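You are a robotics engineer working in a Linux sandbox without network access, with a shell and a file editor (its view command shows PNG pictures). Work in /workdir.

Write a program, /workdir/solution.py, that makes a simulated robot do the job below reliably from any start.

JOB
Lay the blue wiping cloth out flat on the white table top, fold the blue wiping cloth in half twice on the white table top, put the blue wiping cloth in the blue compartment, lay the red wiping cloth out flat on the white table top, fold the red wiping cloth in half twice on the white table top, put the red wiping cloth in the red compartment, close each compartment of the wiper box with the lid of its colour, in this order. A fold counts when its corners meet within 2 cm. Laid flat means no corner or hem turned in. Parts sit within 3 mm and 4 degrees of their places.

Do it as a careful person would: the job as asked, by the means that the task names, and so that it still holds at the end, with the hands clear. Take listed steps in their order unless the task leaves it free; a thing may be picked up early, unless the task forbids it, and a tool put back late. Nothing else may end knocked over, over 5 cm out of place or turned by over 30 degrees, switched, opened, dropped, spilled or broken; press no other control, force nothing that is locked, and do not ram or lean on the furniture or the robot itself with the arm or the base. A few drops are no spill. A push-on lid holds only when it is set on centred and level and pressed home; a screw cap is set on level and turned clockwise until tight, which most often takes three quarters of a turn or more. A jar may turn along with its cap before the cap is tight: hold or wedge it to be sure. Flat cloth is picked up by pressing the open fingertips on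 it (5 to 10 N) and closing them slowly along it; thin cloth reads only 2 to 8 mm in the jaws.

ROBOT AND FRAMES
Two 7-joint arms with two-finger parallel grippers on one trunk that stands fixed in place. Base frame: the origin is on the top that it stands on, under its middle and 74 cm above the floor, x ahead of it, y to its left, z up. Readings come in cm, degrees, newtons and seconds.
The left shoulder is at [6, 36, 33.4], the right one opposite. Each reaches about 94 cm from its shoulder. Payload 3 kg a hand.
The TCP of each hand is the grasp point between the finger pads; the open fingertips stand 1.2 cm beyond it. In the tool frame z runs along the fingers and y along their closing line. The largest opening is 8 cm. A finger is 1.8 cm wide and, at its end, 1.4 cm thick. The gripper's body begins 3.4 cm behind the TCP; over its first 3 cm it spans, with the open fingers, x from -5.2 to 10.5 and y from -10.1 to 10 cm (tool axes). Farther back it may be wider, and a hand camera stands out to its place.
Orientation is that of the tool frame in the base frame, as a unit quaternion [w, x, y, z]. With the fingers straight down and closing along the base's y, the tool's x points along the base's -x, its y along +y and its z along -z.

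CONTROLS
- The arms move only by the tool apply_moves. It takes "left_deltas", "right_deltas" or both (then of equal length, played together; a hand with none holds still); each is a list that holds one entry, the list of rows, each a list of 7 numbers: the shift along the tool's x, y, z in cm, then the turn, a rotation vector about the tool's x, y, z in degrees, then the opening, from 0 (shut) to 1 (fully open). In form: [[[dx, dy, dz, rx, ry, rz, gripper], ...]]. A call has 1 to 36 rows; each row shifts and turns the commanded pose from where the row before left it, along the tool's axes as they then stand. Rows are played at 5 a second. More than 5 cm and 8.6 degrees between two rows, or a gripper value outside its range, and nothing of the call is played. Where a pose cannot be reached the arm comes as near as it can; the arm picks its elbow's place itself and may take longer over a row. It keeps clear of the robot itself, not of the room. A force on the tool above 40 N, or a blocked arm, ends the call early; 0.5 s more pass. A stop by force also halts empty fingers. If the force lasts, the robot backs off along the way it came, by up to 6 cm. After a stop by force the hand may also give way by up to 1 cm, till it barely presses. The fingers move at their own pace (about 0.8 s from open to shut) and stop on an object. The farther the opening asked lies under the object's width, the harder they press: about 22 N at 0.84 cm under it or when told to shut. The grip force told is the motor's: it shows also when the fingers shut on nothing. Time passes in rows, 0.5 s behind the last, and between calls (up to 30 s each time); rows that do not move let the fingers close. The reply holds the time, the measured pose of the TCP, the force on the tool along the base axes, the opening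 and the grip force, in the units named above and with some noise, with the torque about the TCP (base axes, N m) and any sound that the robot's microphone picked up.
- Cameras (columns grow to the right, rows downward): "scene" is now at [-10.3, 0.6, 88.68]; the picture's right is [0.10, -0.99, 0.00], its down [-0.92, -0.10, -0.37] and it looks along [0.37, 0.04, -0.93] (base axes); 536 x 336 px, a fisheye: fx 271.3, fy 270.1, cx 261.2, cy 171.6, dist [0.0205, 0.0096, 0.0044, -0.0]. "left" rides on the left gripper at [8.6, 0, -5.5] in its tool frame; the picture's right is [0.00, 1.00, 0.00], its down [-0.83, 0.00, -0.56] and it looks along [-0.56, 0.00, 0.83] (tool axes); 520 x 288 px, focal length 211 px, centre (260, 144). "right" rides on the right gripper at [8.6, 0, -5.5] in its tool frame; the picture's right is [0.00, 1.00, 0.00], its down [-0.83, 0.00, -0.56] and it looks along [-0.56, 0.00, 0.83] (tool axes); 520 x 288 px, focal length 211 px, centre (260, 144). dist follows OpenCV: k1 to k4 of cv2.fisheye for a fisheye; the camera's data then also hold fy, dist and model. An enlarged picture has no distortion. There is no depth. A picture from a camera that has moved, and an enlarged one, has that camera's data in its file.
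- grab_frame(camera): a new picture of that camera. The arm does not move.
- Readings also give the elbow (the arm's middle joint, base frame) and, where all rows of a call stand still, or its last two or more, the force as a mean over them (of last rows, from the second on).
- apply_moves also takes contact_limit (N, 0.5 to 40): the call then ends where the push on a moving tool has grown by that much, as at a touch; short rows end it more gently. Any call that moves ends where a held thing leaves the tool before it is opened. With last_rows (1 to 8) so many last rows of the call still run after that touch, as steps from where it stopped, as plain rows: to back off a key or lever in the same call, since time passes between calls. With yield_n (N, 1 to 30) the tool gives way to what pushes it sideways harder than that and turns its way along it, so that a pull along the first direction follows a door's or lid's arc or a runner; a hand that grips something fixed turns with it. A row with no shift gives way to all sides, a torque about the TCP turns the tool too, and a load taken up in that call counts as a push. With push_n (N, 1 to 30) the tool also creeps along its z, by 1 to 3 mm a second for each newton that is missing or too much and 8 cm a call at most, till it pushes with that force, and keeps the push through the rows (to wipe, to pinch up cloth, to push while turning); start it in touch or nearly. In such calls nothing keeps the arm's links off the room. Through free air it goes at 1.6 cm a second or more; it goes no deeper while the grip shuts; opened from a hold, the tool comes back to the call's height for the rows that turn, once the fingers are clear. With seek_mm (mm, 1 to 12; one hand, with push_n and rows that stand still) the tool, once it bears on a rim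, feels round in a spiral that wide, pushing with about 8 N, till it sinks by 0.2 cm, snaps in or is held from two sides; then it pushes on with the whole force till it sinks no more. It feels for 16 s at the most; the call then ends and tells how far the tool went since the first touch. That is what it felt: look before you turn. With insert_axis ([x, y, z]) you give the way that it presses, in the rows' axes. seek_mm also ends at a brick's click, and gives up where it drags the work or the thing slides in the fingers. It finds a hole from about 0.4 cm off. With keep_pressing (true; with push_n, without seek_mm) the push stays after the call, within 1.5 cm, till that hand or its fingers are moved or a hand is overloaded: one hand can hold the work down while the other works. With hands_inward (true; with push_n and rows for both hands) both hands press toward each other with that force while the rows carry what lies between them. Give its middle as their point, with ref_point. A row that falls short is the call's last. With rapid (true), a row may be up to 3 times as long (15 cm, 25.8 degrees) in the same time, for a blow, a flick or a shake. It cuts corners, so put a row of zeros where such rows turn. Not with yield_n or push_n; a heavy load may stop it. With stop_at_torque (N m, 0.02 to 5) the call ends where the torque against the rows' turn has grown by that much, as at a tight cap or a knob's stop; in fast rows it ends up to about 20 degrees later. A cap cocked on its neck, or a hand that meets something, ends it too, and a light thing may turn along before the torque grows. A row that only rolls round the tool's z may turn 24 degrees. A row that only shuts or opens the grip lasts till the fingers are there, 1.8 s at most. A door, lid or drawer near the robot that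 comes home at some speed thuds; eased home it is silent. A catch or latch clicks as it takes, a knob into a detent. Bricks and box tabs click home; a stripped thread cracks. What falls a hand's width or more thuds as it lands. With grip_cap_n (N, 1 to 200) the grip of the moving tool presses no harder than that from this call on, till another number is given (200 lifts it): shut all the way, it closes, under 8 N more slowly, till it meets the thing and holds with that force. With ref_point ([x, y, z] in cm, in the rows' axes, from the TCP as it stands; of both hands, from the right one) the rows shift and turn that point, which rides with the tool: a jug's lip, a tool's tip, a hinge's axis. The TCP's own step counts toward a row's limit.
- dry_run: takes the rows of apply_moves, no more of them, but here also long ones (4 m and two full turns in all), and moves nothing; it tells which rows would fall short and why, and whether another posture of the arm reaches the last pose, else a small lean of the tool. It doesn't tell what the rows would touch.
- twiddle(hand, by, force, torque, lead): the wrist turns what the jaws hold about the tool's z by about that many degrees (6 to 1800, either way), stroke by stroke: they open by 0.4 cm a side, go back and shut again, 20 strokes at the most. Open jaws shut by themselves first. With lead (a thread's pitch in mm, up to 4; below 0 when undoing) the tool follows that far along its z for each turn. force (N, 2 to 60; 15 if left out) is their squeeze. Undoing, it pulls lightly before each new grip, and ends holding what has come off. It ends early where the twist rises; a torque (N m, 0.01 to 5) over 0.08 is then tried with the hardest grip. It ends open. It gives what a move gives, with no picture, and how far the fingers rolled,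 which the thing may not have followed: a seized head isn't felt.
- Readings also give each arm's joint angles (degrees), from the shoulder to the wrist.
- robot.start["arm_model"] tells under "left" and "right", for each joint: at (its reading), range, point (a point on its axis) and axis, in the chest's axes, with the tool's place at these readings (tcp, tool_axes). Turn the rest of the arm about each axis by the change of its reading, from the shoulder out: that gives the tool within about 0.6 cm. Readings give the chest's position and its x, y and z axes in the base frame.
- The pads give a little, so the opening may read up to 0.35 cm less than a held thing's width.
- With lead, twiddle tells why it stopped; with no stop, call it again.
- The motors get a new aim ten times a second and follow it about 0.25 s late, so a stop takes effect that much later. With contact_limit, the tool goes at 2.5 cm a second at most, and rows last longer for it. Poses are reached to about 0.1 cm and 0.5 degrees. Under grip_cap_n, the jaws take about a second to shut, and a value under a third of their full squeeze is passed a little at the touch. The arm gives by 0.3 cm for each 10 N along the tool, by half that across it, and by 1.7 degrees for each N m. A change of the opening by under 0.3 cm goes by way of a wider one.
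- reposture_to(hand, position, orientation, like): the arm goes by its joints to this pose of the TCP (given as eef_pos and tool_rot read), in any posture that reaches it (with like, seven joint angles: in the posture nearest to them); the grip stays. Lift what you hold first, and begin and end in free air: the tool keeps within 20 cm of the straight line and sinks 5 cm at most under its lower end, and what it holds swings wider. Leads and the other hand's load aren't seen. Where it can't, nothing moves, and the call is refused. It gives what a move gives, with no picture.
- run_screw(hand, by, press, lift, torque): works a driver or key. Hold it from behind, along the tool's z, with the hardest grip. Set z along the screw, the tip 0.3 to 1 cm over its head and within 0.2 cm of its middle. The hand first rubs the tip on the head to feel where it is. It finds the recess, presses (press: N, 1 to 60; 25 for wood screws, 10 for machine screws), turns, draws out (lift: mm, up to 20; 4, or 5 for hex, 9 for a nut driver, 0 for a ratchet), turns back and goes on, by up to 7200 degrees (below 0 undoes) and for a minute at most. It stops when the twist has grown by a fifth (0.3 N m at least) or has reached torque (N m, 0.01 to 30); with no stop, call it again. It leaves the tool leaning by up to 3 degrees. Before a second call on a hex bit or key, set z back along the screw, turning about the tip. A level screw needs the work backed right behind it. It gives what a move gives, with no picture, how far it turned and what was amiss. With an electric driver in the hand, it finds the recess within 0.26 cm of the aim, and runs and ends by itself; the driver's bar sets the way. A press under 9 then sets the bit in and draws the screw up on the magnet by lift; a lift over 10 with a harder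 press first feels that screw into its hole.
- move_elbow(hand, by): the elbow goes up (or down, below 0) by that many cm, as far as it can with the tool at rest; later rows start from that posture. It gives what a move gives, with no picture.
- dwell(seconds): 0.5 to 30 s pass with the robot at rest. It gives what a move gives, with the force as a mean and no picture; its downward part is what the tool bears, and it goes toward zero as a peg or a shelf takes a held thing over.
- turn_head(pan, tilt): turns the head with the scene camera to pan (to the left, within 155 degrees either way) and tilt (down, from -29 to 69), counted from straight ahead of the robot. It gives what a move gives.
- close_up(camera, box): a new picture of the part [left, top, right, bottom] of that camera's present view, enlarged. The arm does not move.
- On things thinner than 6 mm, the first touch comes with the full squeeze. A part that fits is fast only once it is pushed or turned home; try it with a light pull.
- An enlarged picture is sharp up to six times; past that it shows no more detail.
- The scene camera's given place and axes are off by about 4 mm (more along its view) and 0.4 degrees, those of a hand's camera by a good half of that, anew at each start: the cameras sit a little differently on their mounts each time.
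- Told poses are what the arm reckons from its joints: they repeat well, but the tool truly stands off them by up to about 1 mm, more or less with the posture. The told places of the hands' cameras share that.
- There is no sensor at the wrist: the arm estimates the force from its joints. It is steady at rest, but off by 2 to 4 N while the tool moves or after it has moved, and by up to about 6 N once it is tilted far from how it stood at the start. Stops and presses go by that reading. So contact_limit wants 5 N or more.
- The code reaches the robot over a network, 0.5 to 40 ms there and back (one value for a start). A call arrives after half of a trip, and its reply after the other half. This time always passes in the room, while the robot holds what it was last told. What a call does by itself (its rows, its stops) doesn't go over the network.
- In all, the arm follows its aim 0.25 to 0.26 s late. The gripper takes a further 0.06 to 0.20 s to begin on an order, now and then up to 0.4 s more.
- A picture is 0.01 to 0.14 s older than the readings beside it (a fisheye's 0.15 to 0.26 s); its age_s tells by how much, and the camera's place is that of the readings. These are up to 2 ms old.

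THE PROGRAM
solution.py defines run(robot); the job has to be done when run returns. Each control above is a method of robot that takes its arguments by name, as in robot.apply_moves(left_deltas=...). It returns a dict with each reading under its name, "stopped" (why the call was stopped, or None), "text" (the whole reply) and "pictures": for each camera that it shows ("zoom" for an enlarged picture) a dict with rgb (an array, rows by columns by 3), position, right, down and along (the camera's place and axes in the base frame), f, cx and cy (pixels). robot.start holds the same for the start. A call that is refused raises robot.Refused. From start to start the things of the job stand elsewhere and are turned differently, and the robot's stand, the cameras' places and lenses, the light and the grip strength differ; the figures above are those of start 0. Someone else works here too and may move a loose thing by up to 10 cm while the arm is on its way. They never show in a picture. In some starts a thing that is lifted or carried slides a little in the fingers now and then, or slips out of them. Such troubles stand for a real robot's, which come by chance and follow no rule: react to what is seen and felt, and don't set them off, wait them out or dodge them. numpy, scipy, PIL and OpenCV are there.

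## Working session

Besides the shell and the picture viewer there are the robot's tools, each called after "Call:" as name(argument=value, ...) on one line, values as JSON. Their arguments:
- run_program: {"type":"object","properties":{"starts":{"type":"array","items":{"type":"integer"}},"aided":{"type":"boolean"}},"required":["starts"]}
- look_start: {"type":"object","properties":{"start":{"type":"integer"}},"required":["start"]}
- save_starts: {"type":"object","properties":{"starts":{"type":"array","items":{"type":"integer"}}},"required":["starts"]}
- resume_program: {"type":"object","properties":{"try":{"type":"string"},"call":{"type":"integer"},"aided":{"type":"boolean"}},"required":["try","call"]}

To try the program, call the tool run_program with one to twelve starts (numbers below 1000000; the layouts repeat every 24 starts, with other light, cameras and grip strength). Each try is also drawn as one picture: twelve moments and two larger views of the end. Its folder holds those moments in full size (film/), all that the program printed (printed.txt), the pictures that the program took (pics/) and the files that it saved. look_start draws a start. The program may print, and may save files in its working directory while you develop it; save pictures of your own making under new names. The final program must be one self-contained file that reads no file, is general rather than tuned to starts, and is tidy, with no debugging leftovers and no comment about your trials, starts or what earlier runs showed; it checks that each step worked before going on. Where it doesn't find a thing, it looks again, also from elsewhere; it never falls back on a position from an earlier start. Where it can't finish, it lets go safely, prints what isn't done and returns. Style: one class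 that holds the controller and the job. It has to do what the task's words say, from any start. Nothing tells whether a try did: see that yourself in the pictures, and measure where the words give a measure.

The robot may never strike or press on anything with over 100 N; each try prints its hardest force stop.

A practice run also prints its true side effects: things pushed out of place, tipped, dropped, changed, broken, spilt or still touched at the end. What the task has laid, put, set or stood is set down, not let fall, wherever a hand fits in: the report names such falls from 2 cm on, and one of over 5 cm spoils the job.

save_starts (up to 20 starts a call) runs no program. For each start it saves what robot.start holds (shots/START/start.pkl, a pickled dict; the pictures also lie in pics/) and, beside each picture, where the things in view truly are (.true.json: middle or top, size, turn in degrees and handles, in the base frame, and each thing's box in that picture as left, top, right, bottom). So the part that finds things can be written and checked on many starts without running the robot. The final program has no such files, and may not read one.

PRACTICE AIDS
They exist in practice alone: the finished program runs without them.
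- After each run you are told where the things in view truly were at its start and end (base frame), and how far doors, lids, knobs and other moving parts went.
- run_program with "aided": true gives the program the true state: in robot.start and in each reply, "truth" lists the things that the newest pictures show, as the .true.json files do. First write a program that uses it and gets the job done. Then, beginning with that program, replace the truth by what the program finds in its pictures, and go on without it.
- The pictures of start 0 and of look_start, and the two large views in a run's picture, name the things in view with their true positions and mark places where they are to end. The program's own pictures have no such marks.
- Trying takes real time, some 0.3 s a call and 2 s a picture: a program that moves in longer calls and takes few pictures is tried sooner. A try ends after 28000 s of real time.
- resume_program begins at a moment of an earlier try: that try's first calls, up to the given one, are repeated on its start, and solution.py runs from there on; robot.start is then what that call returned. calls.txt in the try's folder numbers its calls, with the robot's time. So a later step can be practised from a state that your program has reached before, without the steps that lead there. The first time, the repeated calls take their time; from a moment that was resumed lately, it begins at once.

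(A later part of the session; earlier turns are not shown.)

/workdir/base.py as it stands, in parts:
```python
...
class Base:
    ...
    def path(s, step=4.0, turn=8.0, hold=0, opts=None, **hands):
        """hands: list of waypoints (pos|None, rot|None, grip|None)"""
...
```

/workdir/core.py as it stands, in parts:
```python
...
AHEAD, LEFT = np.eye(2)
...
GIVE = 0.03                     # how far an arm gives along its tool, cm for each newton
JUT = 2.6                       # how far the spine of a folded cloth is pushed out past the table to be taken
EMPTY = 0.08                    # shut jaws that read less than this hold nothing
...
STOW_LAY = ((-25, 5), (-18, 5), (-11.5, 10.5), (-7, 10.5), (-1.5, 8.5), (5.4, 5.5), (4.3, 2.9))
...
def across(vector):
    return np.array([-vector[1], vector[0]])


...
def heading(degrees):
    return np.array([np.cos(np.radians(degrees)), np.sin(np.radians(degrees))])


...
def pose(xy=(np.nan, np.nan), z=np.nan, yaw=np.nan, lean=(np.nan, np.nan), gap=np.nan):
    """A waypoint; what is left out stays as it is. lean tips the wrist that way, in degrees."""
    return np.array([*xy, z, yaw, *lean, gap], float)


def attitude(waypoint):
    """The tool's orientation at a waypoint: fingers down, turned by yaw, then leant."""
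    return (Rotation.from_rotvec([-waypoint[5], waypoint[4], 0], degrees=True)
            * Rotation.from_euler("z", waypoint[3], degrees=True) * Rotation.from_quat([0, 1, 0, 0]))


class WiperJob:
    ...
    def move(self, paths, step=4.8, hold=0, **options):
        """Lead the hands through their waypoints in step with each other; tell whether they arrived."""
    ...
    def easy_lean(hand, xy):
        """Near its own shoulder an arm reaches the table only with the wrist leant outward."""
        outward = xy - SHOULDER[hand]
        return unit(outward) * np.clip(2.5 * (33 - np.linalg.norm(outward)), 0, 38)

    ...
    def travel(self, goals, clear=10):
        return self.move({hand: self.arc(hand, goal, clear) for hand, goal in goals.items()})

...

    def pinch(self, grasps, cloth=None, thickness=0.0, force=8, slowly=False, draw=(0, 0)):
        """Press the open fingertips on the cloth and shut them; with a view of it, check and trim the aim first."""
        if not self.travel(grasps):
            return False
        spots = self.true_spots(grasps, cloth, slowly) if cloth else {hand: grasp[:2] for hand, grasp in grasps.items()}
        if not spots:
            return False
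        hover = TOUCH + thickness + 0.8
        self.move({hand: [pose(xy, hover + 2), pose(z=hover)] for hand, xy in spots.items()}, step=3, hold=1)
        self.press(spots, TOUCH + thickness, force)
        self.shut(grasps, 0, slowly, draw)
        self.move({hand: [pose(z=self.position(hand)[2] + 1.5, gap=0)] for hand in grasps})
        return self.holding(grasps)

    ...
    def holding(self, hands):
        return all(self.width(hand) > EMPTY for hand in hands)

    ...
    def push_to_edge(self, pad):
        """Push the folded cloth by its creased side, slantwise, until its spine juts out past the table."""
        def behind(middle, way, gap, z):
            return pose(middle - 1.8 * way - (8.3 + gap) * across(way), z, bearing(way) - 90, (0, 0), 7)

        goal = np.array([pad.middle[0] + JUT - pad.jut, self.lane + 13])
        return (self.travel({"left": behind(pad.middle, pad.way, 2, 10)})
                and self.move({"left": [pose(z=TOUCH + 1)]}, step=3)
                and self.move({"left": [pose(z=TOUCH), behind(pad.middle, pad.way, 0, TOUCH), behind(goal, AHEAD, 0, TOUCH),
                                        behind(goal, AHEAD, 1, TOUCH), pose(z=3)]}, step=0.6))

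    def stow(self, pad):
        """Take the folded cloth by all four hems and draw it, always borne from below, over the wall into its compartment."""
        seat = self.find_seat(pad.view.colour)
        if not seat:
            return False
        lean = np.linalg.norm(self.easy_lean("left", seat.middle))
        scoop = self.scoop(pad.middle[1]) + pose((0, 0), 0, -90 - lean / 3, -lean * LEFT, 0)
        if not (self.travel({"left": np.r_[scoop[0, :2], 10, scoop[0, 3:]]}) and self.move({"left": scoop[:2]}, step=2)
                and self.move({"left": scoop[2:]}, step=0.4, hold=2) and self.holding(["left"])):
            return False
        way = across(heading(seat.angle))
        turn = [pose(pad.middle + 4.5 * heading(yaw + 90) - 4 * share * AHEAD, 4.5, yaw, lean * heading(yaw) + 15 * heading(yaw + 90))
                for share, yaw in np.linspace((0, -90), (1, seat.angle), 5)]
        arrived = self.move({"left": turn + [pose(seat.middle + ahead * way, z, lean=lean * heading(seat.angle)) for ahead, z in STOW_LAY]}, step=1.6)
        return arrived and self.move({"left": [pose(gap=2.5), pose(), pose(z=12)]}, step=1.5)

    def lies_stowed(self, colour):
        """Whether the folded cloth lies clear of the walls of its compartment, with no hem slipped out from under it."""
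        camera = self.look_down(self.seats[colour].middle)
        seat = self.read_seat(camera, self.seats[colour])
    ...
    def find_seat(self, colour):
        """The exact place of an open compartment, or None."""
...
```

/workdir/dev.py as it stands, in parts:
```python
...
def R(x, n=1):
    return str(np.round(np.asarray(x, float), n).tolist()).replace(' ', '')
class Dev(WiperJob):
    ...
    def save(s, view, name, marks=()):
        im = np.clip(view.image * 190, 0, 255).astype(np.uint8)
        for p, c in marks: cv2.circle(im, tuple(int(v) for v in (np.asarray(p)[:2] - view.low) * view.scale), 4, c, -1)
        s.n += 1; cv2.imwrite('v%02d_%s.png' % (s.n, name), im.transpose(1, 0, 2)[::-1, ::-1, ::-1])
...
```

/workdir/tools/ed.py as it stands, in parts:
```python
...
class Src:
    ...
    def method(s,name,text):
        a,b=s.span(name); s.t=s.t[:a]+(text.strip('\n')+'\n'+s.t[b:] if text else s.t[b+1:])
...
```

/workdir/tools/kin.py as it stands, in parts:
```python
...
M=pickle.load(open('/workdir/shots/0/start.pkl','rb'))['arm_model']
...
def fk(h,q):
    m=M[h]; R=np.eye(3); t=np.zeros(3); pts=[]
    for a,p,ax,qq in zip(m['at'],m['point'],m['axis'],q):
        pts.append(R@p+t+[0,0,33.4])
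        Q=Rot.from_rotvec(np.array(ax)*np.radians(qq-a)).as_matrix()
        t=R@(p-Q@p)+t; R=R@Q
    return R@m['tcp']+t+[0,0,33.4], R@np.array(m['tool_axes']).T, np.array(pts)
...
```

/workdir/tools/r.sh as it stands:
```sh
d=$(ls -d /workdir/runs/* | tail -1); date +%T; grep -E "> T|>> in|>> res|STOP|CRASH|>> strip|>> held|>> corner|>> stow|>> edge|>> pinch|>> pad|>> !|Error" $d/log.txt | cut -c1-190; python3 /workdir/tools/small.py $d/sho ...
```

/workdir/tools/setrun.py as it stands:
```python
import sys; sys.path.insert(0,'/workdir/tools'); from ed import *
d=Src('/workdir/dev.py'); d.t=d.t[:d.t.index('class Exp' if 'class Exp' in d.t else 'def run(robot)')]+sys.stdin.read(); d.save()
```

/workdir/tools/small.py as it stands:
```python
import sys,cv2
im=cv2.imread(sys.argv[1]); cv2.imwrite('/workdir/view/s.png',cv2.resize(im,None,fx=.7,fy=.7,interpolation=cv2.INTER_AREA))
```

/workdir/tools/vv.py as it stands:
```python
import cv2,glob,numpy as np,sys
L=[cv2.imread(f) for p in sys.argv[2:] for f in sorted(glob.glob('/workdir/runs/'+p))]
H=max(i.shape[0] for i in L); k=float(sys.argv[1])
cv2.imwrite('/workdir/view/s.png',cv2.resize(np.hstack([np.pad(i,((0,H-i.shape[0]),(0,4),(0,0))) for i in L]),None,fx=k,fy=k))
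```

```bash
cd /workdir && bash tools/r.sh; cp view/s.png view/t.png; python3 tools/vv.py 1.1 '090*/v0[3-9]*'
```

```text
03:14:30
[14 194|53] >> pinch True r [42,-13,90] w0.24 l [42,13,-90] w0.24
[23 217|119] >> strip True [34.4,-4.2,1.3,2.1,-0.5,0.2] open 0.51 top 1.2 pair 1.2 all 29.7 [[63.9,3.5,-1.2],[64.3,3.5,-0.1],[34.6,3.1,0.5],[34.8,3.1,0.4]]
[25 221|123] >> corner [[53.9,-1.51],[63.6,3.59]] [59.9,-3.5] open 0.51 top 1.2 pair 1.2 all 29.7 [[63.9,3.5,-1.2],[64.3,3.5,-0.1],[34.6,3.1,0.5],[34.8,3.1,0.4]]
[27 230|138] >> held 0.24 0.27 open 0.50 top 3.1 pair 0.2 all 28.8 [[63.6,3.2,2.8],[63.6,3.1,3.0],[34.9,3.3,0.5],[35.1,3.3,0.4]]
[28 235|156] >> held 0.24 0.27 open 0.26 top 12.0 pair 0.2 all 13.5 [[53.1,3.2,11.8],[53.0,3.0,11.8],[45.7,3.4,0.5],[45.9,3.4,0.4]]
[29 235|157] >> corner [[46.0,-1.81],[50.8,3.19]] [44.9,-3.8] open 0.26 top 12.0 pair 0.2 all 13.5 [[53.1,3.2,11.8],[53.0,3.0,11.8],[45.7,3.4,0.5],[45.9,3.4,0.4]]
[30 236|163] >> held 0.24 0.27 open 0.25 top 4.5 pair 0.2 all 4.1 [[47.7,2.8,4.2],[47.6,2.6,4.2],[45.8,3.5,0.6],[46.0,3.5,0.5]]
[37 250|179] >> pad True [7.0,7.2,7.1,7.2] open 0.26 top 1.4 pair 0.7 all 0.8 [[46.0,3.5,0.9],[45.7,3.3,0.3],[45.8,3.5,0.2],[45.9,3.5,0.1]]
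[47 272|215] >> pad True [6.7,7.2,7.1,7.1] open 0.26 top 1.4 pair 0.7 all 0.8 [[50.1,18.3,0.9],[49.7,18.0,0.3],[49.9,18.2,0.2],[50.0,18.3,0.1]]
[52 285|234] >> stow True 0.51 open 0.25 top 3.1 pair 0.7 all 0.7 [[50.7,18.1,0.8],[50.2,17.9,0.3],[50.3,18.1,0.2],[50.5,18.2,0.1]]
[54 290|258] >> stow True 0.39 open 0.18 top 6.4 pair 0.6 all 0.6 [[43.1,11.4,0.7],[43.0,11.0,0.3],[42.9,11.2,0.2],[43.0,11.3,0.1]]
[56 291|265] >> stow True 0.39 open 0.17 top 7.0 pair 0.6 all 0.6 [[41.4,5.7,0.7],[41.6,5.3,0.3],[41.4,5.4,0.2],[41.3,5.6,0.1]]
[58 294|281] >> stow True 0.39 open 0.11 top 12.3 pair 0.3 all 0.5 [[40.9,22.5,0.4],[41.1,22.1,0.3],[40.9,22.3,0.2],[40.9,22.5,0.1]]
[60 296|293] >> stow True 0.39 open 0.14 top 10.4 pair 1.6 all 1.7 [[41.0,30.9,2.3],[41.2,29.9,1.1],[41.1,30.1,0.8],[41.1,30.5,0.6]]
[62 298|301] >> stow True 0.39 open 0.19 top 7.2 pair 0.8 all 0.9 [[41.0,34.4,1.4],[41.3,33.9,0.8],[41.2,34.0,0.6],[41.2,34.3,0.5]]
[64 299|308] >> stow True 0.39 open 0.18 top 5.2 pair 0.9 all 1.0 [[41.0,34.4,1.5],[41.3,33.9,0.8],[41.2,34.0,0.6],[41.2,34.3,0.5]]
[66 300|315] >> stow True 2.49 open 0.20 top 5.1 pair 0.8 all 0.9 [[41.0,34.4,1.4],[41.3,33.9,0.8],[41.2,34.0,0.6],[41.2,34.3,0.5]]
[68 302|323] >> stow True 2.49 open 0.25 top 3.6 pair 0.7 all 0.8 [[41.1,34.3,1.3],[41.3,33.9,0.8],[41.2,34.0,0.6],[41.2,34.3,0.5]]
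[71 304|328] >> inbox False [7.8,11.0] open 0.25 top 3.6 pair 0.7 all 0.8 [[41.1,34.3,1.3],[41.3,33.9,0.8],[41.2,34.0,0.6],[41.2,34.3,0.5]]
```

View /workdir/view/t.png

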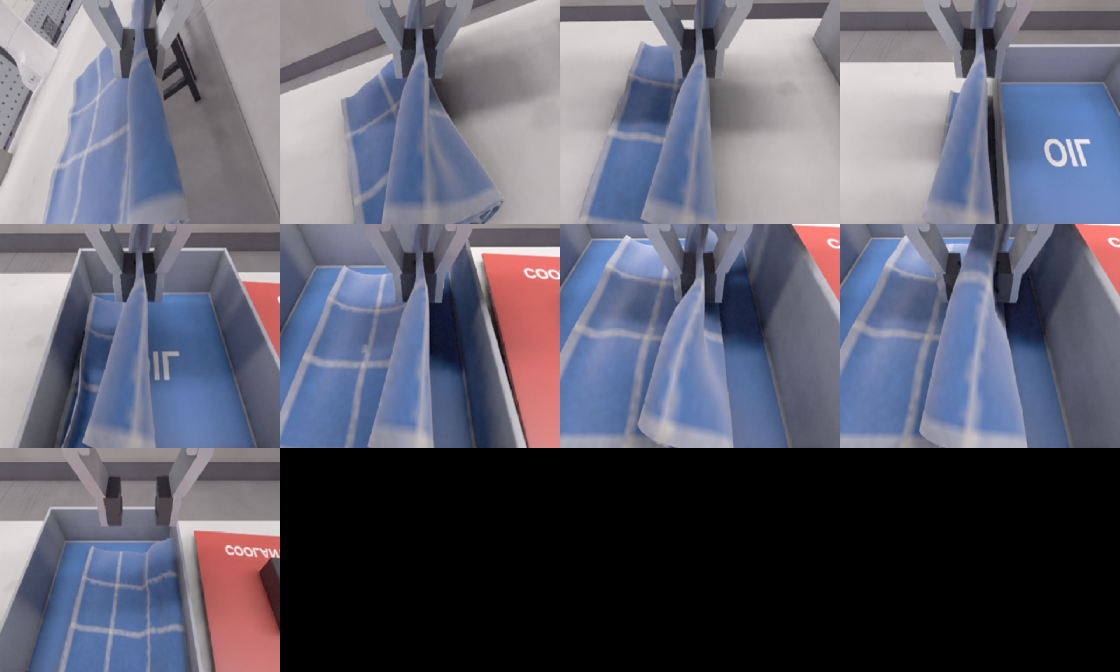

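View /workdir/view/s.png

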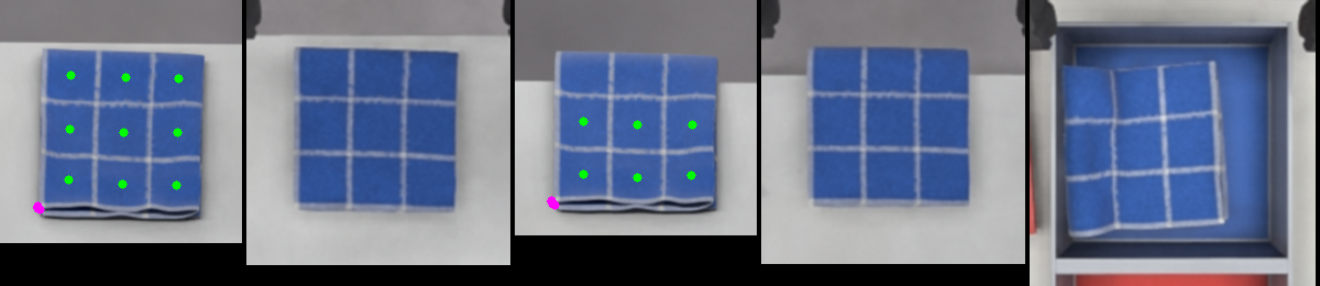

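```bash
cd /workdir && cat > /tmp/k3.py <<'E'
import sys; sys.path.insert(0,'/workdir/tools'); sys.path.insert(0,'/workdir')
from kin import *
from core import attitude,pose
np.set_printoptions(precision=0,suppress=True,linewidth=200)
def ik2(h,p,R):
    m=M[h]; lo,hi=np.array(m['range']).T
    def f(q):
        a,B,_=fk(h,q); return np.r_[a-p,Rot.from_matrix(B@R.as_matrix().T).as_rotvec(degrees=True),0.003*q[2]]
    r=least_squares(f,[30,45,0,60,0,60,-60],bounds=(lo,hi)); return np.abs(r.fun[:6]).max(),r.x
for y in (3,6,9,11):
    for a in ((38,-25),(34,-25),(38,-15),(38,0)):
        w=pose((63,y),-.2,-90+a[1]/3,a); e,q=ik2('left',w[:3],attitude(w)); print(y,a,'%.1f'%e,q[[1,3,5]],end=' | ')
    print()
E
python3 /tmp/k3.py; grep -E "^\[(49|5[0-3]) .*app" runs/090_start3/log.txt | cut -c1-120
```

```text
3 (38, -25) 2.6 [ 85.  27. 112.] | 3 (34, -25) 1.7 [ 85.  27. 110.] | 3 (38, -15) 1.3 [ 85.  27. 108.] | 3 (38, 0) 0.0 [75. 45. 95.] | 
6 (38, -25) 1.6 [ 85.  27. 113.] | 6 (34, -25) 0.6 [ 85.  27. 110.] | 6 (38, -15) 0.2 [ 85.  27. 109.] | 6 (38, 0) 0.0 [70. 55. 91.] | 
9 (38, -25) 0.5 [ 86.  27. 113.] | 9 (34, -25) 0.0 [ 77.  42. 103.] | 9 (38, -15) 0.0 [ 75.  46. 100.] | 9 (38, 0) 0.0 [67. 61. 88.] | 
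11 (38, -25) 0.0 [ 82.  34. 109.] | 11 (34, -25) 0.0 [72. 51. 99.] | 11 (38, -15) 0.0 [71. 52. 97.] | 11 (38, 0) 0.0 [65. 65. 87.] | 
[50 278|221] app l [62.96,10.66,10.03] F [0.0,1.0,1.0] w 7.77 q [5,56,22,69,-4,93,-65]
[51 280|222] app l [63.02,10.56,-0.12] F [1.0,-1.0,1.0] w 7.77 q [7,67,20,64,-5,87,-66]
[52 285|234] app l [62.7,10.63,1.97] F [1.0,0.0,3.0] w 0.51 q [7,64,21,67,-5,87,-66]
```

```bash
cd /workdir && cat >> /tmp/k3.py <<'E'
print()
for p in ((28.7,36,9),(28.7,36.5,3.2),(28.7,41.5,3.2)):
    for a in (10,15,20,25):
        w=pose(p[:2],p[2],0,(a,0)); q,e,P=ik('left',w[:3],attitude(w)); print(p,a,'%.1f'%e,q[[1,2,3,5]],end=' | ')
    print()
for y in (8,10):
    for a in ((38,-25),(36,-25),(36,-20)):
        w=pose((63,y),.3,-90+a[1]/3,a); e,q=ik2('left',w[:3],attitude(w)); print(y,a,'%.1f'%e,q[[1,3,5]],end=' | ')
    print()
E
python3 /tmp/k3.py | tail -6
```

```text
(28.7, 36, 9) 10 0.0 [-46. -86. 174.  54.] | (28.7, 36, 9) 15 0.0 [-25. -72. 174.  40.] | (28.7, 36, 9) 20 0.0 [-10.  -0. 173.  36.] | (28.7, 36, 9) 25 0.0 [ -7.  -0. 170.  42.] | 
(28.7, 36.5, 3.2) 10 0.0 [ 10. -34. 174.  11.] | (28.7, 36.5, 3.2) 15 0.0 [  7.  17. 174.  15.] | (28.7, 36.5, 3.2) 20 0.0 [  7.   0. 171.  22.] | (28.7, 36.5, 3.2) 25 0.0 [  8.   0. 168.  29.] | 
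(28.7, 41.5, 3.2) 10 0.0 [  8.  16. 174.  10.] | (28.7, 41.5, 3.2) 15 0.0 [  7.   0. 173.  15.] | (28.7, 41.5, 3.2) 20 0.0 [  7.   0. 170.  22.] | (28.7, 41.5, 3.2) 25 0.0 [  9.   0. 167.  29.] | 
8 (38, -25) 0.8 [ 85.  27. 113.] | 8 (36, -25) 0.3 [ 85.  27. 112.] | 8 (36, -20) 0.0 [ 78.  40. 104.] | 
10 (38, -25) 0.1 [ 85.  27. 113.] | 10 (36, -25) 0.0 [ 78.  40. 105.] | 10 (36, -20) 0.0 [73. 49. 99.] | 
```

```bash
cd /workdir && python3 - <<'E'
import sys; sys.path.insert(0,'tools'); from ed import *
s=Src()
import re
s.t=re.sub(r"PAGE = .*","PAGE = ((5, 4, 15), (8.3, 6, 5), (5, 9, 5), (0.5, 11.5, 0), (-4.5, 12.5, -5), (-9.5, 10.5, -15))",s.t)
s.t=re.sub(r"STOW_LAY = .*","STOW_LAY = ((-24, 4.5), (-18, 4.5), (-12, 9.5), (-7, 9.5), (-2, 8), (3.2, 5.3), (2.4, 3.3))",s.t)
s.rep("JUT = 2.6","JUT = 2.4")
s.rep("self.lane + 13])","self.lane + 16])")
s.method('stow','''
    def stow(self, pad):
        """Scoop the folded cloth up by its spine and draw it, always borne from below, over the wall into its compartment."""
        seat = self.find_seat(pad.view.colour)
        if not seat:
            return False
        aside = 0.8 * np.linalg.norm(self.easy_lean("left", seat.middle))      # the lean that the wrist needs at the end
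        scoop = self.scoop(pad.middle[1]) + pose((0, 0), 0, -90 - aside / 3, -aside * LEFT, 0)
        scoop[:, 2] = np.maximum(scoop[:, 2], 0.5)
        if not (self.travel({"left": np.r_[scoop[0, :2], 10, scoop[0, 3:]]}) and self.move({"left": scoop[:2]}, step=2)
                and self.move({"left": scoop[2:]}, step=0.4, hold=2) and self.holding(["left"])):
            return False
        way = across(heading(seat.angle))
        turn = [pose(pad.middle + 3.5 * heading(yaw + 90) - 5 * share, 4.5, yaw, aside * heading(yaw) + 15 * heading(yaw + 90))
                for share, yaw in np.linspace((0, -90), (1, seat.angle), 5)]
        lay = [pose(seat.middle + ahead * way, z, lean=aside * heading(seat.angle)) for ahead, z in STOW_LAY]
        return (self.move({"left": turn + lay}, step=1.6)
                and self.move({"left": [pose(gap=3), pose(seat.middle + 4 * way, 6), pose(z=12)]}, step=1.5))
''')
s.rep("thickness=0.0, force=8, slowly=False, draw=(0, 0)):","thickness=0.0, force=8, slowly=False):")
s.rep("self.shut(grasps, 0, slowly, draw)","self.shut(grasps, slowly)")
s.method('shut','''
    def shut(self, hands, slowly):
        """Shut the jaws, and ease off where that presses too hard. Rows at rest wait for the fingers, which is slower."""
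        def strokes():
            return int(max(0, *map(self.width, hands)) / 0.65) + 1

        changes = {hand: pose((0, 0), 0 if slowly else 0.03, 0, (0, 0), -self.aim[hand][6]) for hand in hands}
        paths = {hand: self.aim[hand] + np.linspace(0, change, strokes() + 1) for hand, change in changes.items()}
        for _ in range(7):
            if self.move({hand: path[-strokes():] for hand, path in paths.items()}):
                break
            for path in paths.values():
                path[:, 2] += 0.05
''')
s.save()
E
echo "def run(robot): Dev(robot).go(cap=800, accept=True)" | python3 tools/setrun.py; cp core.py old/core_0320.py
```

```text
(no output)
```

Call:
run_program(starts=[3012,3013,3014,3015,3016,3017,3018,3019,3020,3021,3022,3023], aided=true)

```text
start 3012: the program ran to its end; ended at 623 s after 297 calls; force stops 1, the hardest at 40 N; side effects: none; picture: runs/091_start3012/film.png
truly, at the start (base frame, cm): blue wiping cloth middle [49.9, -23.0, 2.0], its own corners [[48.0, -23.5, 0.1], [48.6, -11.1, 0.1], [47.5, -26.8, 3.6], [58.3, -29.4, 0.1]], 25% lying open; white table top top [19.5, 11.0, 0.0], turned 90.0 degrees; blue compartment top [48.3, 39.0, 0.4], turned 90.0 degrees; red wiping cloth middle [21.9, -19.0, 1.4], its own corners [[25.6, -29.7, 0.1], [24.2, -20.0, 0.1], [24.7, -5.1, 0.1], [11.4, -25.3, 0.1]], 34% lying open; red compartment top [28.7, 39.0, 0.4], turned 90.0 degrees; blue lid middle [17.4, 62.9, 1.8], turned 95.0 degrees; red lid middle [45.8, 62.6, 1.8], turned -177.0 degrees
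truly, at the end (base frame, cm): white table top top [19.5, 11.0, 0.0], turned 90.0 degrees; red wiping cloth middle [28.8, 39.0, 0.9], its own corners [[23.4, 30.9, 0.5], [23.4, 30.8, 0.9], [23.7, 30.4, 1.2], [23.1, 31.6, 1.6]], 26% lying open; blue lid middle [48.4, 39.1, 6.1], turned 90.0 degrees; red lid middle [28.8, 39.0, 6.1], turned 90.0 degrees; wiper box middle [38.5, 39.0, 2.5], turned 90.0 degrees

start 3013: the program ran to its end; ended at 683 s after 334 calls; force stops 4, the hardest at 40 N; side effects: none; picture: runs/091_start3013/film.png
truly, at the start (base frame, cm): blue wiping cloth middle [47.7, -24.1, 1.7], its own corners [[47.6, -23.1, 0.1], [46.0, -10.5, 0.1], [43.1, -27.4, 3.8], [55.3, -31.1, 0.1]], 30% lying open; white table top top [19.5, 11.0, 0.0], turned 90.0 degrees; blue compartment top [48.3, 39.0, 0.4], turned 90.0 degrees; red wiping cloth middle [20.7, -20.1, 1.5], its own corners [[23.1, -30.2, 0.1], [23.3, -20.9, 0.1], [26.1, -8.3, 0.4], [10.8, -25.1, 0.1]], 31% lying open; red compartment top [28.7, 39.0, 0.4], turned 90.0 degrees; blue lid middle [21.9, 66.2, 1.8], turned 110.0 degrees; red lid middle [47.4, 64.4, 1.8], turned 88.0 degrees; wiper box middle [38.5, 39.0, 2.5], turned 90.0 degrees
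truly, at the end (base frame, cm): white table top top [19.5, 11.0, 0.0], turned 90.0 degrees; red wiping cloth middle [28.0, 39.8, 0.8], its own corners [[20.4, 33.4, 0.5], [20.6, 33.7, 1.1], [20.4, 33.3, 0.9], [20.7, 33.4, 0.7]], 25% lying open; blue lid middle [48.4, 39.0, 6.1], turned 90.0 degrees; red lid middle [28.8, 39.1, 6.1], turned 90.0 degrees; wiper box middle [38.5, 39.0, 2.5], turned 90.0 degrees

start 3014: the program ran to its end; ended at 802 s after 380 calls; force stops 4, the hardest at 40 N; side effects: none; picture: runs/091_start3014/film.png
truly, at the start (base frame, cm): blue wiping cloth middle [50.4, -18.5, 2.0], its own corners [[49.4, -19.1, 0.1], [43.7, -11.6, 4.1], [47.4, -22.1, 4.9], [60.1, -23.0, 0.1]], 24% lying open; white table top top [19.5, 11.0, 0.0], turned 90.0 degrees; blue compartment top [48.3, 39.0, 0.4], turned 90.0 degrees; red wiping cloth middle [25.6, -22.5, 1.6], its own corners [[23.4, -32.6, 0.1], [27.4, -24.5, 0.1], [35.1, -12.6, 0.4], [16.7, -25.0, 0.1]], 27% lying open; red compartment top [28.7, 39.0, 0.4], turned 90.0 degrees; blue lid middle [22.4, 63.8, 1.8], turned 88.0 degrees; red lid middle [49.8, 63.8, 1.8], turned 89.0 degrees
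truly, at the end (base frame, cm): blue wiping cloth middle [54.1, 13.6, 0.4], its own corners [[45.0, 17.7, 0.7], [45.3, 18.0, 0.4], [45.1, 17.8, 0.1], [45.9, 18.0, 1.2]], 26% lying open; white table top top [19.5, 11.0, 0.0], turned 90.0 degrees; blue compartment top [48.3, 39.0, 0.4], turned 90.0 degrees; red wiping cloth middle [50.1, -45.5, 2.3], its own corners [[51.5, -56.2, 0.2], [47.4, -41.9, 0.1], [61.6, -45.1, 0.1], [47.4, -49.4, 0.2]], 25% lying open; red compartment top [28.7, 39.0, 0.4], turned 90.0 degrees; red lid middle [49.8, 63.8, 1.8], turned 89.0 degrees; wiper box middle [38.5, 39.0, 2.5], turned 90.0 degrees

start 3015: the program ran to its end; ended at 804 s after 367 calls; force stops 8, the hardest at 40 N; side effects: none; picture: runs/091_start3015/film.png
truly, at the start (base frame, cm): blue wiping cloth middle [50.4, -26.0, 1.8], its own corners [[49.8, -25.9, 0.8], [48.8, -14.9, 0.1], [46.7, -29.1, 4.4], [59.2, -32.5, 0.1]], 27% lying open; white table top top [19.5, 11.0, 0.0], turned 90.0 degrees; blue compartment top [48.3, 39.0, 0.4], turned 90.0 degrees; red wiping cloth middle [25.0, -18.4, 1.7], its own corners [[29.1, -29.2, 0.1], [27.3, -19.0, 0.1], [30.4, -5.9, 0.3], [13.1, -22.2, 0.1]], 30% lying open; red compartment top [28.7, 39.0, 0.4], turned 90.0 degrees; blue lid middle [25.4, 62.7, 1.8], turned 0.0 degrees; red lid middle [48.9, 63.7, 1.8], turned 97.0 degrees
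truly, at the end (base frame, cm): blue wiping cloth middle [49.2, -6.5, 0.2], its own corners [[64.0, 0.5, 0.6], [63.8, 0.3, 0.1], [34.4, 0.3, 0.6], [34.6, 0.2, 0.7]], 52% lying open; white table top top [19.5, 11.0, 0.0], turned 90.0 degrees; blue compartment top [48.3, 39.0, 0.4], turned 90.0 degrees; red wiping cloth middle [48.8, -46.4, 2.1], its own corners [[56.5, -54.1, 0.2], [48.9, -45.0, 0.1], [60.5, -44.2, 1.8], [45.0, -48.4, 0.1]], 24% lying open; red compartment top [28.7, 39.0, 0.4], turned 90.0 degrees; red lid middle [48.9, 63.7, 1.8], turned 97.0 degrees

start 3016: the program ran to its end; ended at 682 s after 318 calls; force stops 2, the hardest at 40 N; side effects: none; picture: runs/091_start3016/film.png
truly, at the start (base frame, cm): blue wiping cloth middle [48.5, -25.9, 1.8], its own corners [[47.6, -27.8, 0.1], [44.1, -15.2, 0.1], [46.3, -31.5, 1.8], [55.8, -33.2, 0.1]], 26% lying open; white table top top [19.5, 11.0, 0.0], turned 90.0 degrees; blue compartment top [48.3, 39.0, 0.4], turned 90.0 degrees; red wiping cloth middle [25.9, -16.8, 1.5], its own corners [[24.9, -26.0, 0.1], [28.0, -18.2, 0.1], [34.8, -6.1, 0.8], [15.2, -19.2, 0.1]], 31% lying open; red compartment top [28.7, 39.0, 0.4], turned 90.0 degrees; blue lid middle [19.0, 64.5, 1.8], turned 89.0 degrees; red lid middle [43.1, 61.5, 1.8], turned 85.0 degrees
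truly, at the end (base frame, cm): white table top top [19.5, 11.0, 0.0], turned 90.0 degrees; red wiping cloth middle [28.6, 39.0, 0.8], its own corners [[21.5, 31.8, 1.3], [21.8, 32.3, 1.5], [20.9, 32.8, 0.5], [21.0, 32.5, 0.6]], 27% lying open; blue lid middle [48.4, 38.9, 6.1], turned 90.0 degrees; red lid middle [28.7, 39.0, 6.1], turned 90.0 degrees; wiper box middle [38.5, 39.0, 2.5], turned 90.0 degrees

start 3017: the program ran to its end; ended at 586 s after 277 calls; force stops 0; side effects: none; picture: runs/091_start3017/film.png
truly, at the start (base frame, cm): blue wiping cloth middle [46.6, -15.6, 1.8], its own corners [[46.0, -15.1, 0.1], [43.8, -6.3, 4.0], [46.2, -19.3, 0.4], [55.6, -21.7, 0.1]], 25% lying open; white table top top [19.5, 11.0, 0.0], turned 90.0 degrees; blue compartment top [48.3, 39.0, 0.4], turned 90.0 degrees; red wiping cloth middle [18.0, -19.9, 1.4], its own corners [[19.1, -30.3, 0.1], [21.9, -21.3, 0.1], [24.2, -7.1, 0.1], [5.4, -20.5, 0.1]], 35% lying open; red compartment top [28.7, 39.0, 0.4], turned 90.0 degrees; blue lid middle [25.1, 63.9, 1.8], turned 89.0 degrees; red lid middle [48.6, 61.1, 1.8], turned 90.0 degrees; wiper box middle [38.5, 39.0, 2.5], turned 90.0 degrees
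truly, at the end (base frame, cm): white table top top [19.5, 11.0, 0.0], turned 90.0 degrees; red wiping cloth middle [28.6, 39.1, 0.9], its own corners [[21.9, 32.0, 1.4], [22.2, 32.2, 1.8], [21.6, 32.1, 0.5], [21.8, 32.0, 1.1]], 26% lying open; blue lid middle [48.4, 39.0, 6.1], turned 90.0 degrees; red lid middle [28.7, 39.1, 6.1], turned 90.0 degrees; wiper box middle [38.5, 39.0, 2.5], turned 90.0 degrees

start 3018: the program ran to its end; ended at 801 s after 378 calls; force stops 11, the hardest at 40 N; side effects: none; picture: runs/091_start3018/film.png
truly, at the start (base frame, cm): blue wiping cloth middle [50.0, -21.9, 1.8], its own corners [[48.2, -23.4, 0.1], [42.4, -17.9, 3.0], [46.3, -26.2, 4.1], [59.8, -25.7, 0.1]], 23% lying open; white table top top [19.5, 6.0, 0.0], turned 90.0 degrees; blue compartment top [48.3, 34.0, 0.4], turned 90.0 degrees; red wiping cloth middle [27.4, -21.8, 1.5], its own corners [[26.3, -31.5, 0.1], [30.1, -24.1, 0.1], [35.2, -10.4, 0.1], [16.8, -22.9, 0.3]], 31% lying open; red compartment top [28.7, 34.0, 0.4], turned 90.0 degrees; blue lid middle [21.3, 57.2, 1.8], turned 71.0 degrees; red lid middle [48.8, 57.0, 1.8], turned 89.0 degrees; folded blue t-shirt middle [37.5, 104.2, 2.9], turned 91.0 degrees
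truly, at the end (base frame, cm): blue wiping cloth middle [48.1, 34.4, 0.8], its own corners [[41.5, 27.3, 0.5], [41.5, 26.9, 0.6], [41.8, 26.7, 1.6], [41.9, 27.3, 1.7]], 26% lying open; white table top top [19.5, 6.0, 0.0], turned 90.0 degrees; blue compartment top [48.3, 34.0, 0.4], turned 90.0 degrees; red wiping cloth middle [54.9, 9.4, 0.4], its own corners [[46.2, 15.0, 0.2], [46.9, 14.5, 0.4], [46.8, 14.4, 0.8], [46.5, 15.0, 0.1]], 27% lying open; red compartment top [28.7, 34.0, 0.4], turned 90.0 degrees; red lid middle [48.8, 57.0, 1.8], turned 89.0 degrees; wiper box middle [38.5, 34.0, 2.5], turned 90.0 degrees

start 3019: the program ran to its end; ended at 801 s after 378 calls; force stops 1, the hardest at 40 N; side effects: wiper red is still touched; picture: runs/091_start3019/film.png
truly, at the start (base frame, cm): blue wiping cloth middle [48.2, -29.1, 1.9], its own corners [[46.6, -31.7, 0.1], [41.9, -24.1, 3.0], [44.3, -33.8, 3.4], [55.3, -35.3, 0.1]], 22% lying open; white table top top [19.5, 11.0, 0.0], turned 90.0 degrees; blue compartment top [48.3, 39.0, 0.4], turned 90.0 degrees; red wiping cloth middle [23.2, -23.4, 1.4], its own corners [[20.8, -34.8, 0.1], [25.2, -25.6, 0.1], [33.2, -14.4, 0.1], [11.6, -23.1, 0.1]], 33% lying open; red compartment top [28.7, 39.0, 0.4], turned 90.0 degrees; blue lid middle [18.1, 62.4, 1.8], turned 21.0 degrees; red lid middle [45.5, 63.0, 1.8], turned 95.0 degrees
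truly, at the end (base frame, cm): blue wiping cloth middle [48.2, 39.5, 0.8], its own corners [[43.3, 31.8, 1.1], [42.4, 32.7, 2.9], [41.2, 32.2, 0.5], [41.3, 32.4, 1.0]], 26% lying open; white table top top [19.5, 11.0, 0.0], turned 90.0 degrees; blue compartment top [48.3, 39.0, 0.4], turned 90.0 degrees; red wiping cloth middle [44.8, -17.7, 1.1], its own corners [[47.5, -30.7, 1.3], [48.4, -13.9, 0.1], [49.4, -3.0, 0.1], [45.6, -30.4, 0.1]], 33% lying open; red compartment top [28.7, 39.0, 0.4], turned 90.0 degrees; red lid middle [45.5, 63.0, 1.8], turned 95.0 degrees; wiper box middle [38.5, 39.0, 2.5], turned 90.0 degrees

start 3020: the program ran to its end; ended at 803 s after 386 calls; force stops 14, the hardest at 40 N; side effects: wiper red is still touched; picture: runs/091_start3020/film.png
truly, at the start (base frame, cm): blue wiping cloth middle [48.7, -24.5, 1.9], its own corners [[46.3, -26.5, 0.1], [47.1, -14.0, 0.1], [46.5, -29.5, 3.6], [55.9, -31.3, 0.1]], 24% lying open; white table top top [19.5, 11.0, 0.0], turned 90.0 degrees; blue compartment top [48.3, 39.0, 0.4], turned 90.0 degrees; red wiping cloth middle [21.6, -19.4, 1.5], its own corners [[20.7, -28.6, 0.1], [24.6, -20.9, 0.1], [30.0, -7.3, 1.7], [10.3, -22.0, 0.2]], 31% lying open; red compartment top [28.7, 39.0, 0.4], turned 90.0 degrees; blue lid middle [22.6, 61.0, 1.8], turned 98.0 degrees; red lid middle [46.4, 63.3, 1.8], turned 90.0 degrees; wiper box middle [38.5, 39.0, 2.5], turned 90.0 degrees
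truly, at the end (base frame, cm): blue wiping cloth middle [48.1, 39.0, 0.9], its own corners [[42.1, 31.0, 0.5], [42.0, 30.8, 0.7], [41.3, 32.3, 0.8], [41.6, 32.4, 1.0]], 26% lying open; white table top top [19.5, 11.0, 0.0], turned 90.0 degrees; red wiping cloth middle [41.1, 1.3, 0.6], its own corners [[31.6, -12.0, 2.7], [32.3, 12.2, 2.3], [57.0, 10.8, 0.1], [52.3, -2.1, 0.4]], 63% lying open; red compartment top [28.7, 39.0, 0.4], turned 90.0 degrees; blue lid middle [22.6, 61.0, 1.8], turned 98.0 degrees; red lid middle [46.4, 63.3, 1.8], turned 90.0 degrees; wiper box middle [38.5, 39.0, 2.5], turned 90.0 degrees

start 3021: the program ran to its end; ended at 801 s after 366 calls; force stops 5, the hardest at 40 N; side effects: none; picture: runs/091_start3021/film.png
truly, at the start (base frame, cm): blue wiping cloth middle [48.2, -20.1, 1.7], its own corners [[45.9, -23.1, 0.1], [44.4, -8.0, 0.1], [43.6, -23.4, 4.8], [56.4, -27.0, 0.1]], 28% lying open; white table top top [19.5, 11.0, 0.0], turned 90.0 degrees; blue compartment top [48.3, 39.0, 0.4], turned 90.0 degrees; red wiping cloth middle [26.5, -19.0, 1.6], its own corners [[25.1, -28.3, 0.1], [28.5, -20.7, 0.1], [35.6, -11.6, 1.8], [16.8, -21.3, 0.4]], 25% lying open; red compartment top [28.7, 39.0, 0.4], turned 90.0 degrees; blue lid middle [18.7, 60.3, 1.8], turned -177.0 degrees; red lid middle [47.9, 62.3, 1.8], turned 180.0 degrees
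truly, at the end (base frame, cm): blue wiping cloth middle [48.2, 38.0, 0.8], its own corners [[42.3, 30.2, 1.0], [42.3, 29.9, 0.8], [42.4, 30.1, 0.6], [42.3, 30.2, 0.5]], 26% lying open; white table top top [19.5, 11.0, 0.0], turned 90.0 degrees; blue compartment top [48.3, 39.0, 0.4], turned 90.0 degrees; red wiping cloth middle [51.9, -4.2, 0.4], its own corners [[44.8, 2.4, 0.3], [45.4, 2.6, 1.0], [44.8, 3.0, 0.1], [45.2, 2.8, 0.3]], 27% lying open; red compartment top [28.7, 39.0, 0.4], turned 90.0 degrees; red lid middle [47.9, 62.3, 1.8], turned 180.0 degrees

start 3022: the program ran to its end; ended at 629 s after 297 calls; force stops 0; side effects: none; picture: runs/091_start3022/film.png
truly, at the start (base frame, cm): blue wiping cloth middle [48.5, -16.1, 2.2], its own corners [[46.5, -19.5, 0.1], [43.4, -10.6, 2.3], [47.2, -21.1, 3.5], [54.1, -25.8, 0.1]], 22% lying open; white table top top [19.5, 11.0, 0.0], turned 90.0 degrees; blue compartment top [48.3, 39.0, 0.4], turned 90.0 degrees; red wiping cloth middle [24.7, -24.1, 1.8], its own corners [[22.0, -35.3, 0.1], [23.8, -24.5, 0.1], [33.3, -12.6, 0.1], [13.7, -22.8, 0.2]], 33% lying open; red compartment top [28.7, 39.0, 0.4], turned 90.0 degrees; blue lid middle [17.0, 62.0, 1.8], turned -8.0 degrees; red lid middle [42.8, 62.0, 1.8], turned 96.0 degrees
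truly, at the end (base frame, cm): white table top top [19.5, 11.0, 0.0], turned 90.0 degrees; red wiping cloth middle [28.7, 38.8, 0.9], its own corners [[22.6, 31.5, 0.5], [22.4, 31.2, 0.8], [22.2, 30.9, 0.9], [22.2, 31.9, 1.2]], 26% lying open; blue lid middle [48.3, 39.1, 6.1], turned -90.0 degrees; red lid middle [28.7, 38.9, 6.1], turned 90.0 degrees; wiper box middle [38.5, 39.0, 2.5], turned 90.0 degrees

start 3023: the program ran to its end; ended at 677 s after 324 calls; force stops 0; side effects: none; picture: runs/091_start3023/film.png
truly, at the start (base frame, cm): blue wiping cloth middle [49.4, -27.1, 1.6], its own corners [[48.4, -27.1, 0.1], [41.2, -21.5, 2.7], [49.1, -31.0, 1.8], [59.8, -29.7, 0.1]], 28% lying open; white table top top [19.5, 11.0, 0.0], turned 90.0 degrees; blue compartment top [48.3, 39.0, 0.4], turned 90.0 degrees; red wiping cloth middle [21.3, -19.3, 1.4], its own corners [[23.8, -28.1, 0.1], [25.4, -20.0, 0.1], [26.5, -5.7, 0.7], [11.4, -17.9, 0.1]], 35% lying open; red compartment top [28.7, 39.0, 0.4], turned 90.0 degrees; blue lid middle [22.3, 62.6, 1.8], turned -103.0 degrees; red lid middle [45.6, 61.1, 1.8], turned 93.0 degrees
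truly, at the end (base frame, cm): white table top top [19.5, 11.0, 0.0], turned 90.0 degrees; red wiping cloth middle [28.0, 39.8, 0.9], its own corners [[21.5, 32.4, 0.5], [21.8, 32.4, 1.6], [21.7, 32.2, 0.8], [21.6, 32.4, 0.7]], 25% lying open; blue lid middle [48.4, 38.9, 6.1], turned -90.0 degrees; red lid middle [28.8, 39.0, 6.1], turned 90.0 degrees; wiper box middle [38.5, 39.0, 2.5], turned 90.0 degrees
```

```bash
cd /workdir && python3 tools/sm.py 091
```

```text
3012: 25 H 52 r clr 52 Hx 56 H 05:F1.7 st 06:F1.2 cor0.5(0.1) fold1 H 48 ST(1.1) fold2 [.25,.28] 08:P0.8/0.9(1.0) PADT(1.0) 24 PADT(1.1) BOXT(1.1)@309 20 r 27 l 36 H 63 H 17:F1.1 cor0.3(0.1) fold1 H 48 ST(0.7) fold2 [.28,.25] 19:P1.2/0.9(1.2) PADT(1.2) !force240 24 PADT(1.1) BOXT(1.4)@559 lid !force272 blueOK@588 lid !force291 redOK@617 blueOK@620
3013: 30 r 34 l 51 r clr 51 Hx 51 H 06:F1.2 cor0.5(0.1) fold1 H 50 ST(0.6) fold2 [.24,.28] 08:P1.1/1.2(2.4) PADT(2.4) 23 PADT(2.4) BOXF(2.4)@289 23 r 36 l 46 !left171 H 46 !force189 !force190 !force191 !force192 H 84 H 18:F1.0 cor1.9(1.8) H 19:F1.2 cor1.1(0.8) fold1 H 49 ST(0.7) fold2 [.24,.28] 21:P0.9/0.9(1.6) PADT(1.6) 23 PADT(1.5) BOXT(0.7)@620 lid !force309 blueOK@649 lid !force328 redOK@677 blueOK@679
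3014: 22 r 30 l 33 r clr 35 r 47 lx l 46 H 07:F4.2 H 08:F1.7 st 09:F0.7 cor0.4(0.1) fold1 !force135 !force137 H 48 ST(1.5) fold2 [.26,.27] 11:P1.3/1.5(1.4) PADT(1.4) 13:P1.5/1.7(1.4) PADT(1.4) !force176 15:P1.5/1.7(1.4) PADT(1.4) 17:P1.5/1.8(1.5) PADT(1.5) 19:P1.5/1.8(1.4) PADT(1.4) 21:P1.5/1.8(1.4) PADT(1.4) 23:P1.5/1.8(1.4) PADT(1.4) 25:P1.5/1.8(1.4) PADT(1.4) 27:P1.5/1.8(1.4) PADT(1.4) 29:P1.5/1.7(1.4) PADT(1.4) 31:P1.5/1.8(1.4) PADT(1.4) 33:P1.5/1.8(1.4) PADT(1.4) 35:P1.5/1.8(1.4) PADT(1.4) 37:P1.6/1.9(1.4) PADT(1.4) 39:P1.5/1.8(1.4) PADT(1.4) 41:P1.6/1.8(1.4) PADT(1.4) !force295 43:P1.5/1.8(1.4) PADT(1.4) 45:P1.5/1.8(1.4) PADT(1.4) 47:P1.6/1.8(1.4) PADT(1.4) 49:P1.6/1.8(1.4) PADT(1.4) 51:P1.5/1.8(1.4) PADT(1.4) 53:P1.6/1.8(1.4) PADT(1.4) 55:P1.6/1.8(1.4) PADT(1.4) 57:P1.6/1.8(1.4) PADT(1.4) 59:P1.5/1.8(1.4) PADT(1.4) 61:P1.6/1.8(1.4) PADT(1.4)
3015: 26 r 36 l 43 r clr 44 r 41 l 42 H 46 !force102 !force103 !force105 !force106 H 79 !force127 H 09:F1.4 st 10:F1.3 cor0.6(0.1) fold1 H 47 ST(0.4) fold2 [.24,.24] 12:P1.1/0.7(1.0) PADT(1.0) 24 PADT(1.1) 24 PADF(1.1) r 19 l 42 Hx 42 Hx 43 Hx 43 r 39 l 51 !force297 !force299 !force301 H 62 H 26:F2.5 H 27:F1.2 cor0.5(0.1) fold1 H 47 ST(0.6) fold2
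3016: 26 r 36 l 51 r clr 52 H 66 H 06:F1.0 cor1.2(1.1) fold1 H 46 ST(1.3) fold2 [.32,.34] 25 PADF(2.5) 25 PADF(2.5) BOXF(4.2)@319 20 r 42 l 52 H 50 !force197 H 17:F1.5 st 18:F1.4 cor0.6(0.2) fold1 !force229 H 47 ST(0.5) fold2 [.27,.27] 20:P1.5/1.4(1.2) PADT(1.2) 24 PADT(1.3) BOXT(1.4)@621 lid !force293 blueOK@650 lid !force312 redOK@676 blueOK@679
3017: 25 r 26 lx l 51 r clr 51 H 05:F0.7 cor0.6(0.2) fold1 H 49 ST(0.5) fold2 [.27,.27] 07:P1.0/0.8(1.1) PADT(1.1) 24 PADT(1.1) BOXT(1.1)@288 22 r 39 42 H 90 H 16:F1.1 cor1.2(0.1) fold1 H 48 ST(3.0) fold2 [.27,.27] 18:P1.4/1.7(1.6) PADT(1.6) 25 PADT(1.6) BOXT(1.5)@525 lid !force252 blueOK@553 lid !force271 redOK@580 blueOK@582
3018: 22 r 02:P1.8/5.2(28.6) l 03:F16.3 r clr 04:F16.1 !force61 !force62 H 05:F1.1 cor0.4(0.1) fold1 H 48 ST(0.6) fold2 [.29,.29] 07:P1.0/0.5(1.4) PADT(1.4) 23 PADT(1.4) BOXT(1.3)@268 18 r 20 23 !force152 !force153 !force154 !force156 H 57 H 74 !force191 !force192 !force193 H 17:F1.3 cor0.7(0.4) fold1 !force214 H 48 ST(0.9) fold2 [.26,.29] 19:P1.0/0.6(0.9) PADT(0.9) 21:P1.1/0.8(1.0) PADT(1.0) 23:P1.1/0.9(1.0) PADT(1.0) 25:P1.1/1.1(1.0) PADT(1.0) 27:P1.1/1.1(1.0) PADT(1.0) 29:P1.1/1.1(1.0) PADT(1.0) 31:P1.1/1.3(0.9) PADT(0.9) 33:P1.1/1.3(1.0) PADT(1.0) 35:P1.1/1.3(1.0) PADT(1.0) 37:P1.1/1.2(1.0) PADT(1.0) 39:P1.1/1.3(1.0) PADT(1.0) 41:P1.0/1.3(0.9) PADT(0.9) 43:P1.1/1.2(1.0) PADT(1.0) 45:P1.1/1.2(1.0) PADT(1.0) !force352 47:P1.1/1.3(1.0) PADT(1.0) 49:P1.1/1.2(1.0) PADT(1.0) 51:P1.1/1.3(1.0) PADT(1.0)
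3019: 21 r 33 l 03:P0.8/5.6(26.1) r clr 04:P0.8/5.9(26.1) H 65 H 06:F1.0 cor1.3(1.6) fold1 H 50 ST(1.8) fold2 [.25,.34] 08:P1.4/1.8(2.8) PADT(2.8) 26 PADT(2.7) BOXT(2.7)@311 18 !left149 r 41 45 H 63 H 91 H 91 H 91 H 91 H 91 r 28 l 37 H 47 H !block316 28 H 41 !force348 H 49 Hx 51 r
3020: 23 r 26 l 38 r clr 40 !force58 H 05:F1.0 cor0.4(0.2) fold1 H 48 ST(0.5) fold2 [.26,.26] 07:P1.1/0.8(1.3) PADT(1.3) 24 PADT(1.2) BOXT(1.7)@274 22 r 41 l 46 !force159 !force160 H 80 H 16:F1.7 st 17:F1.6 cor0.2(0.1) fold1 18:F1.6 st 19:F1.6 cor0.2(0.1) fold1 20:F1.6 st 21:F1.6 cor0.2(0.1) fold1 22:F1.6 st 23:F1.6 r 35 l 44 !force261 !force262 !force263 H 48 !force281 !force282 H !reach285 !reach286 35 !left299 H 34 !force315 r 26 l 36 !force345 !force346 !force347 !force348 H 35 !force366 H 44 H
3021: 27 rx r 28 l 38 r clr 38 Hx 40 !force81 !force83 H 77 H 83 H 08:F0.9 cor1.0(0.6) fold1 H 47 ST(0.6) fold2 [.24,.28] 10:P1.2/0.9(1.2) PADT(1.2) 24 PADF(1.3) r 23 l 55 !force206 !force207 H 16:F0.9 cor1.4(1.0) fold1 H 48 ST(1.6) fold2 [.24,.28] 18:P1.2/1.0(0.8) PADT(0.8) 23 PADT(0.8) BOXT(0.5)@582 24 r 35 l 50 !force306 H 47 H 27:F1.2 cor0.8(0.8) fold1 H 48 ST(0.9) fold2 [.28,.28] 25
3022: 21 r 33 l 68 !left46 r clr 69 H 05:F0.9 cor1.0(0.1) fold1 H 49 ST(0.7) fold2 [.26,.26] 07:P0.8/1.1(1.2) PADT(1.2) 25 PADT(1.2) BOXT(1.2)@285 19 r 27 l 35 Hx 35 H 64 H 17:F0.9 cor1.1(0.9) fold1 H 48 ST(0.5) fold2 [.26,.26] 19:P1.0/1.0(1.3) PADT(1.3) 24 PADT(1.2) BOXT(1.0)@562 lid blueOK@595 lid !force291 redOK@623 blueOK@625
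3023: 26 r 47 l 67 r clr 68 H 05:F0.9 cor0.7(0.1) fold1 H 48 ST(0.4) fold2 [.27,.27] 07:P1.1/0.8(1.4) PADT(1.4) 24 PADT(1.4) BOXT(1.6)@273 22 r 33 l 35 r 45 49 Hx 51 H 71 H 19:F1.3 cor0.3(0.1) fold1 H 48 ST(0.5) fold2 [.27,.27] 21:P1.0/0.8(1.6) PADT(1.6) 24 PADT(1.6) BOXT(1.1)@590 lid lid !force299 blueOK@644 lid !force318 redOK@671 blueOK@673
```

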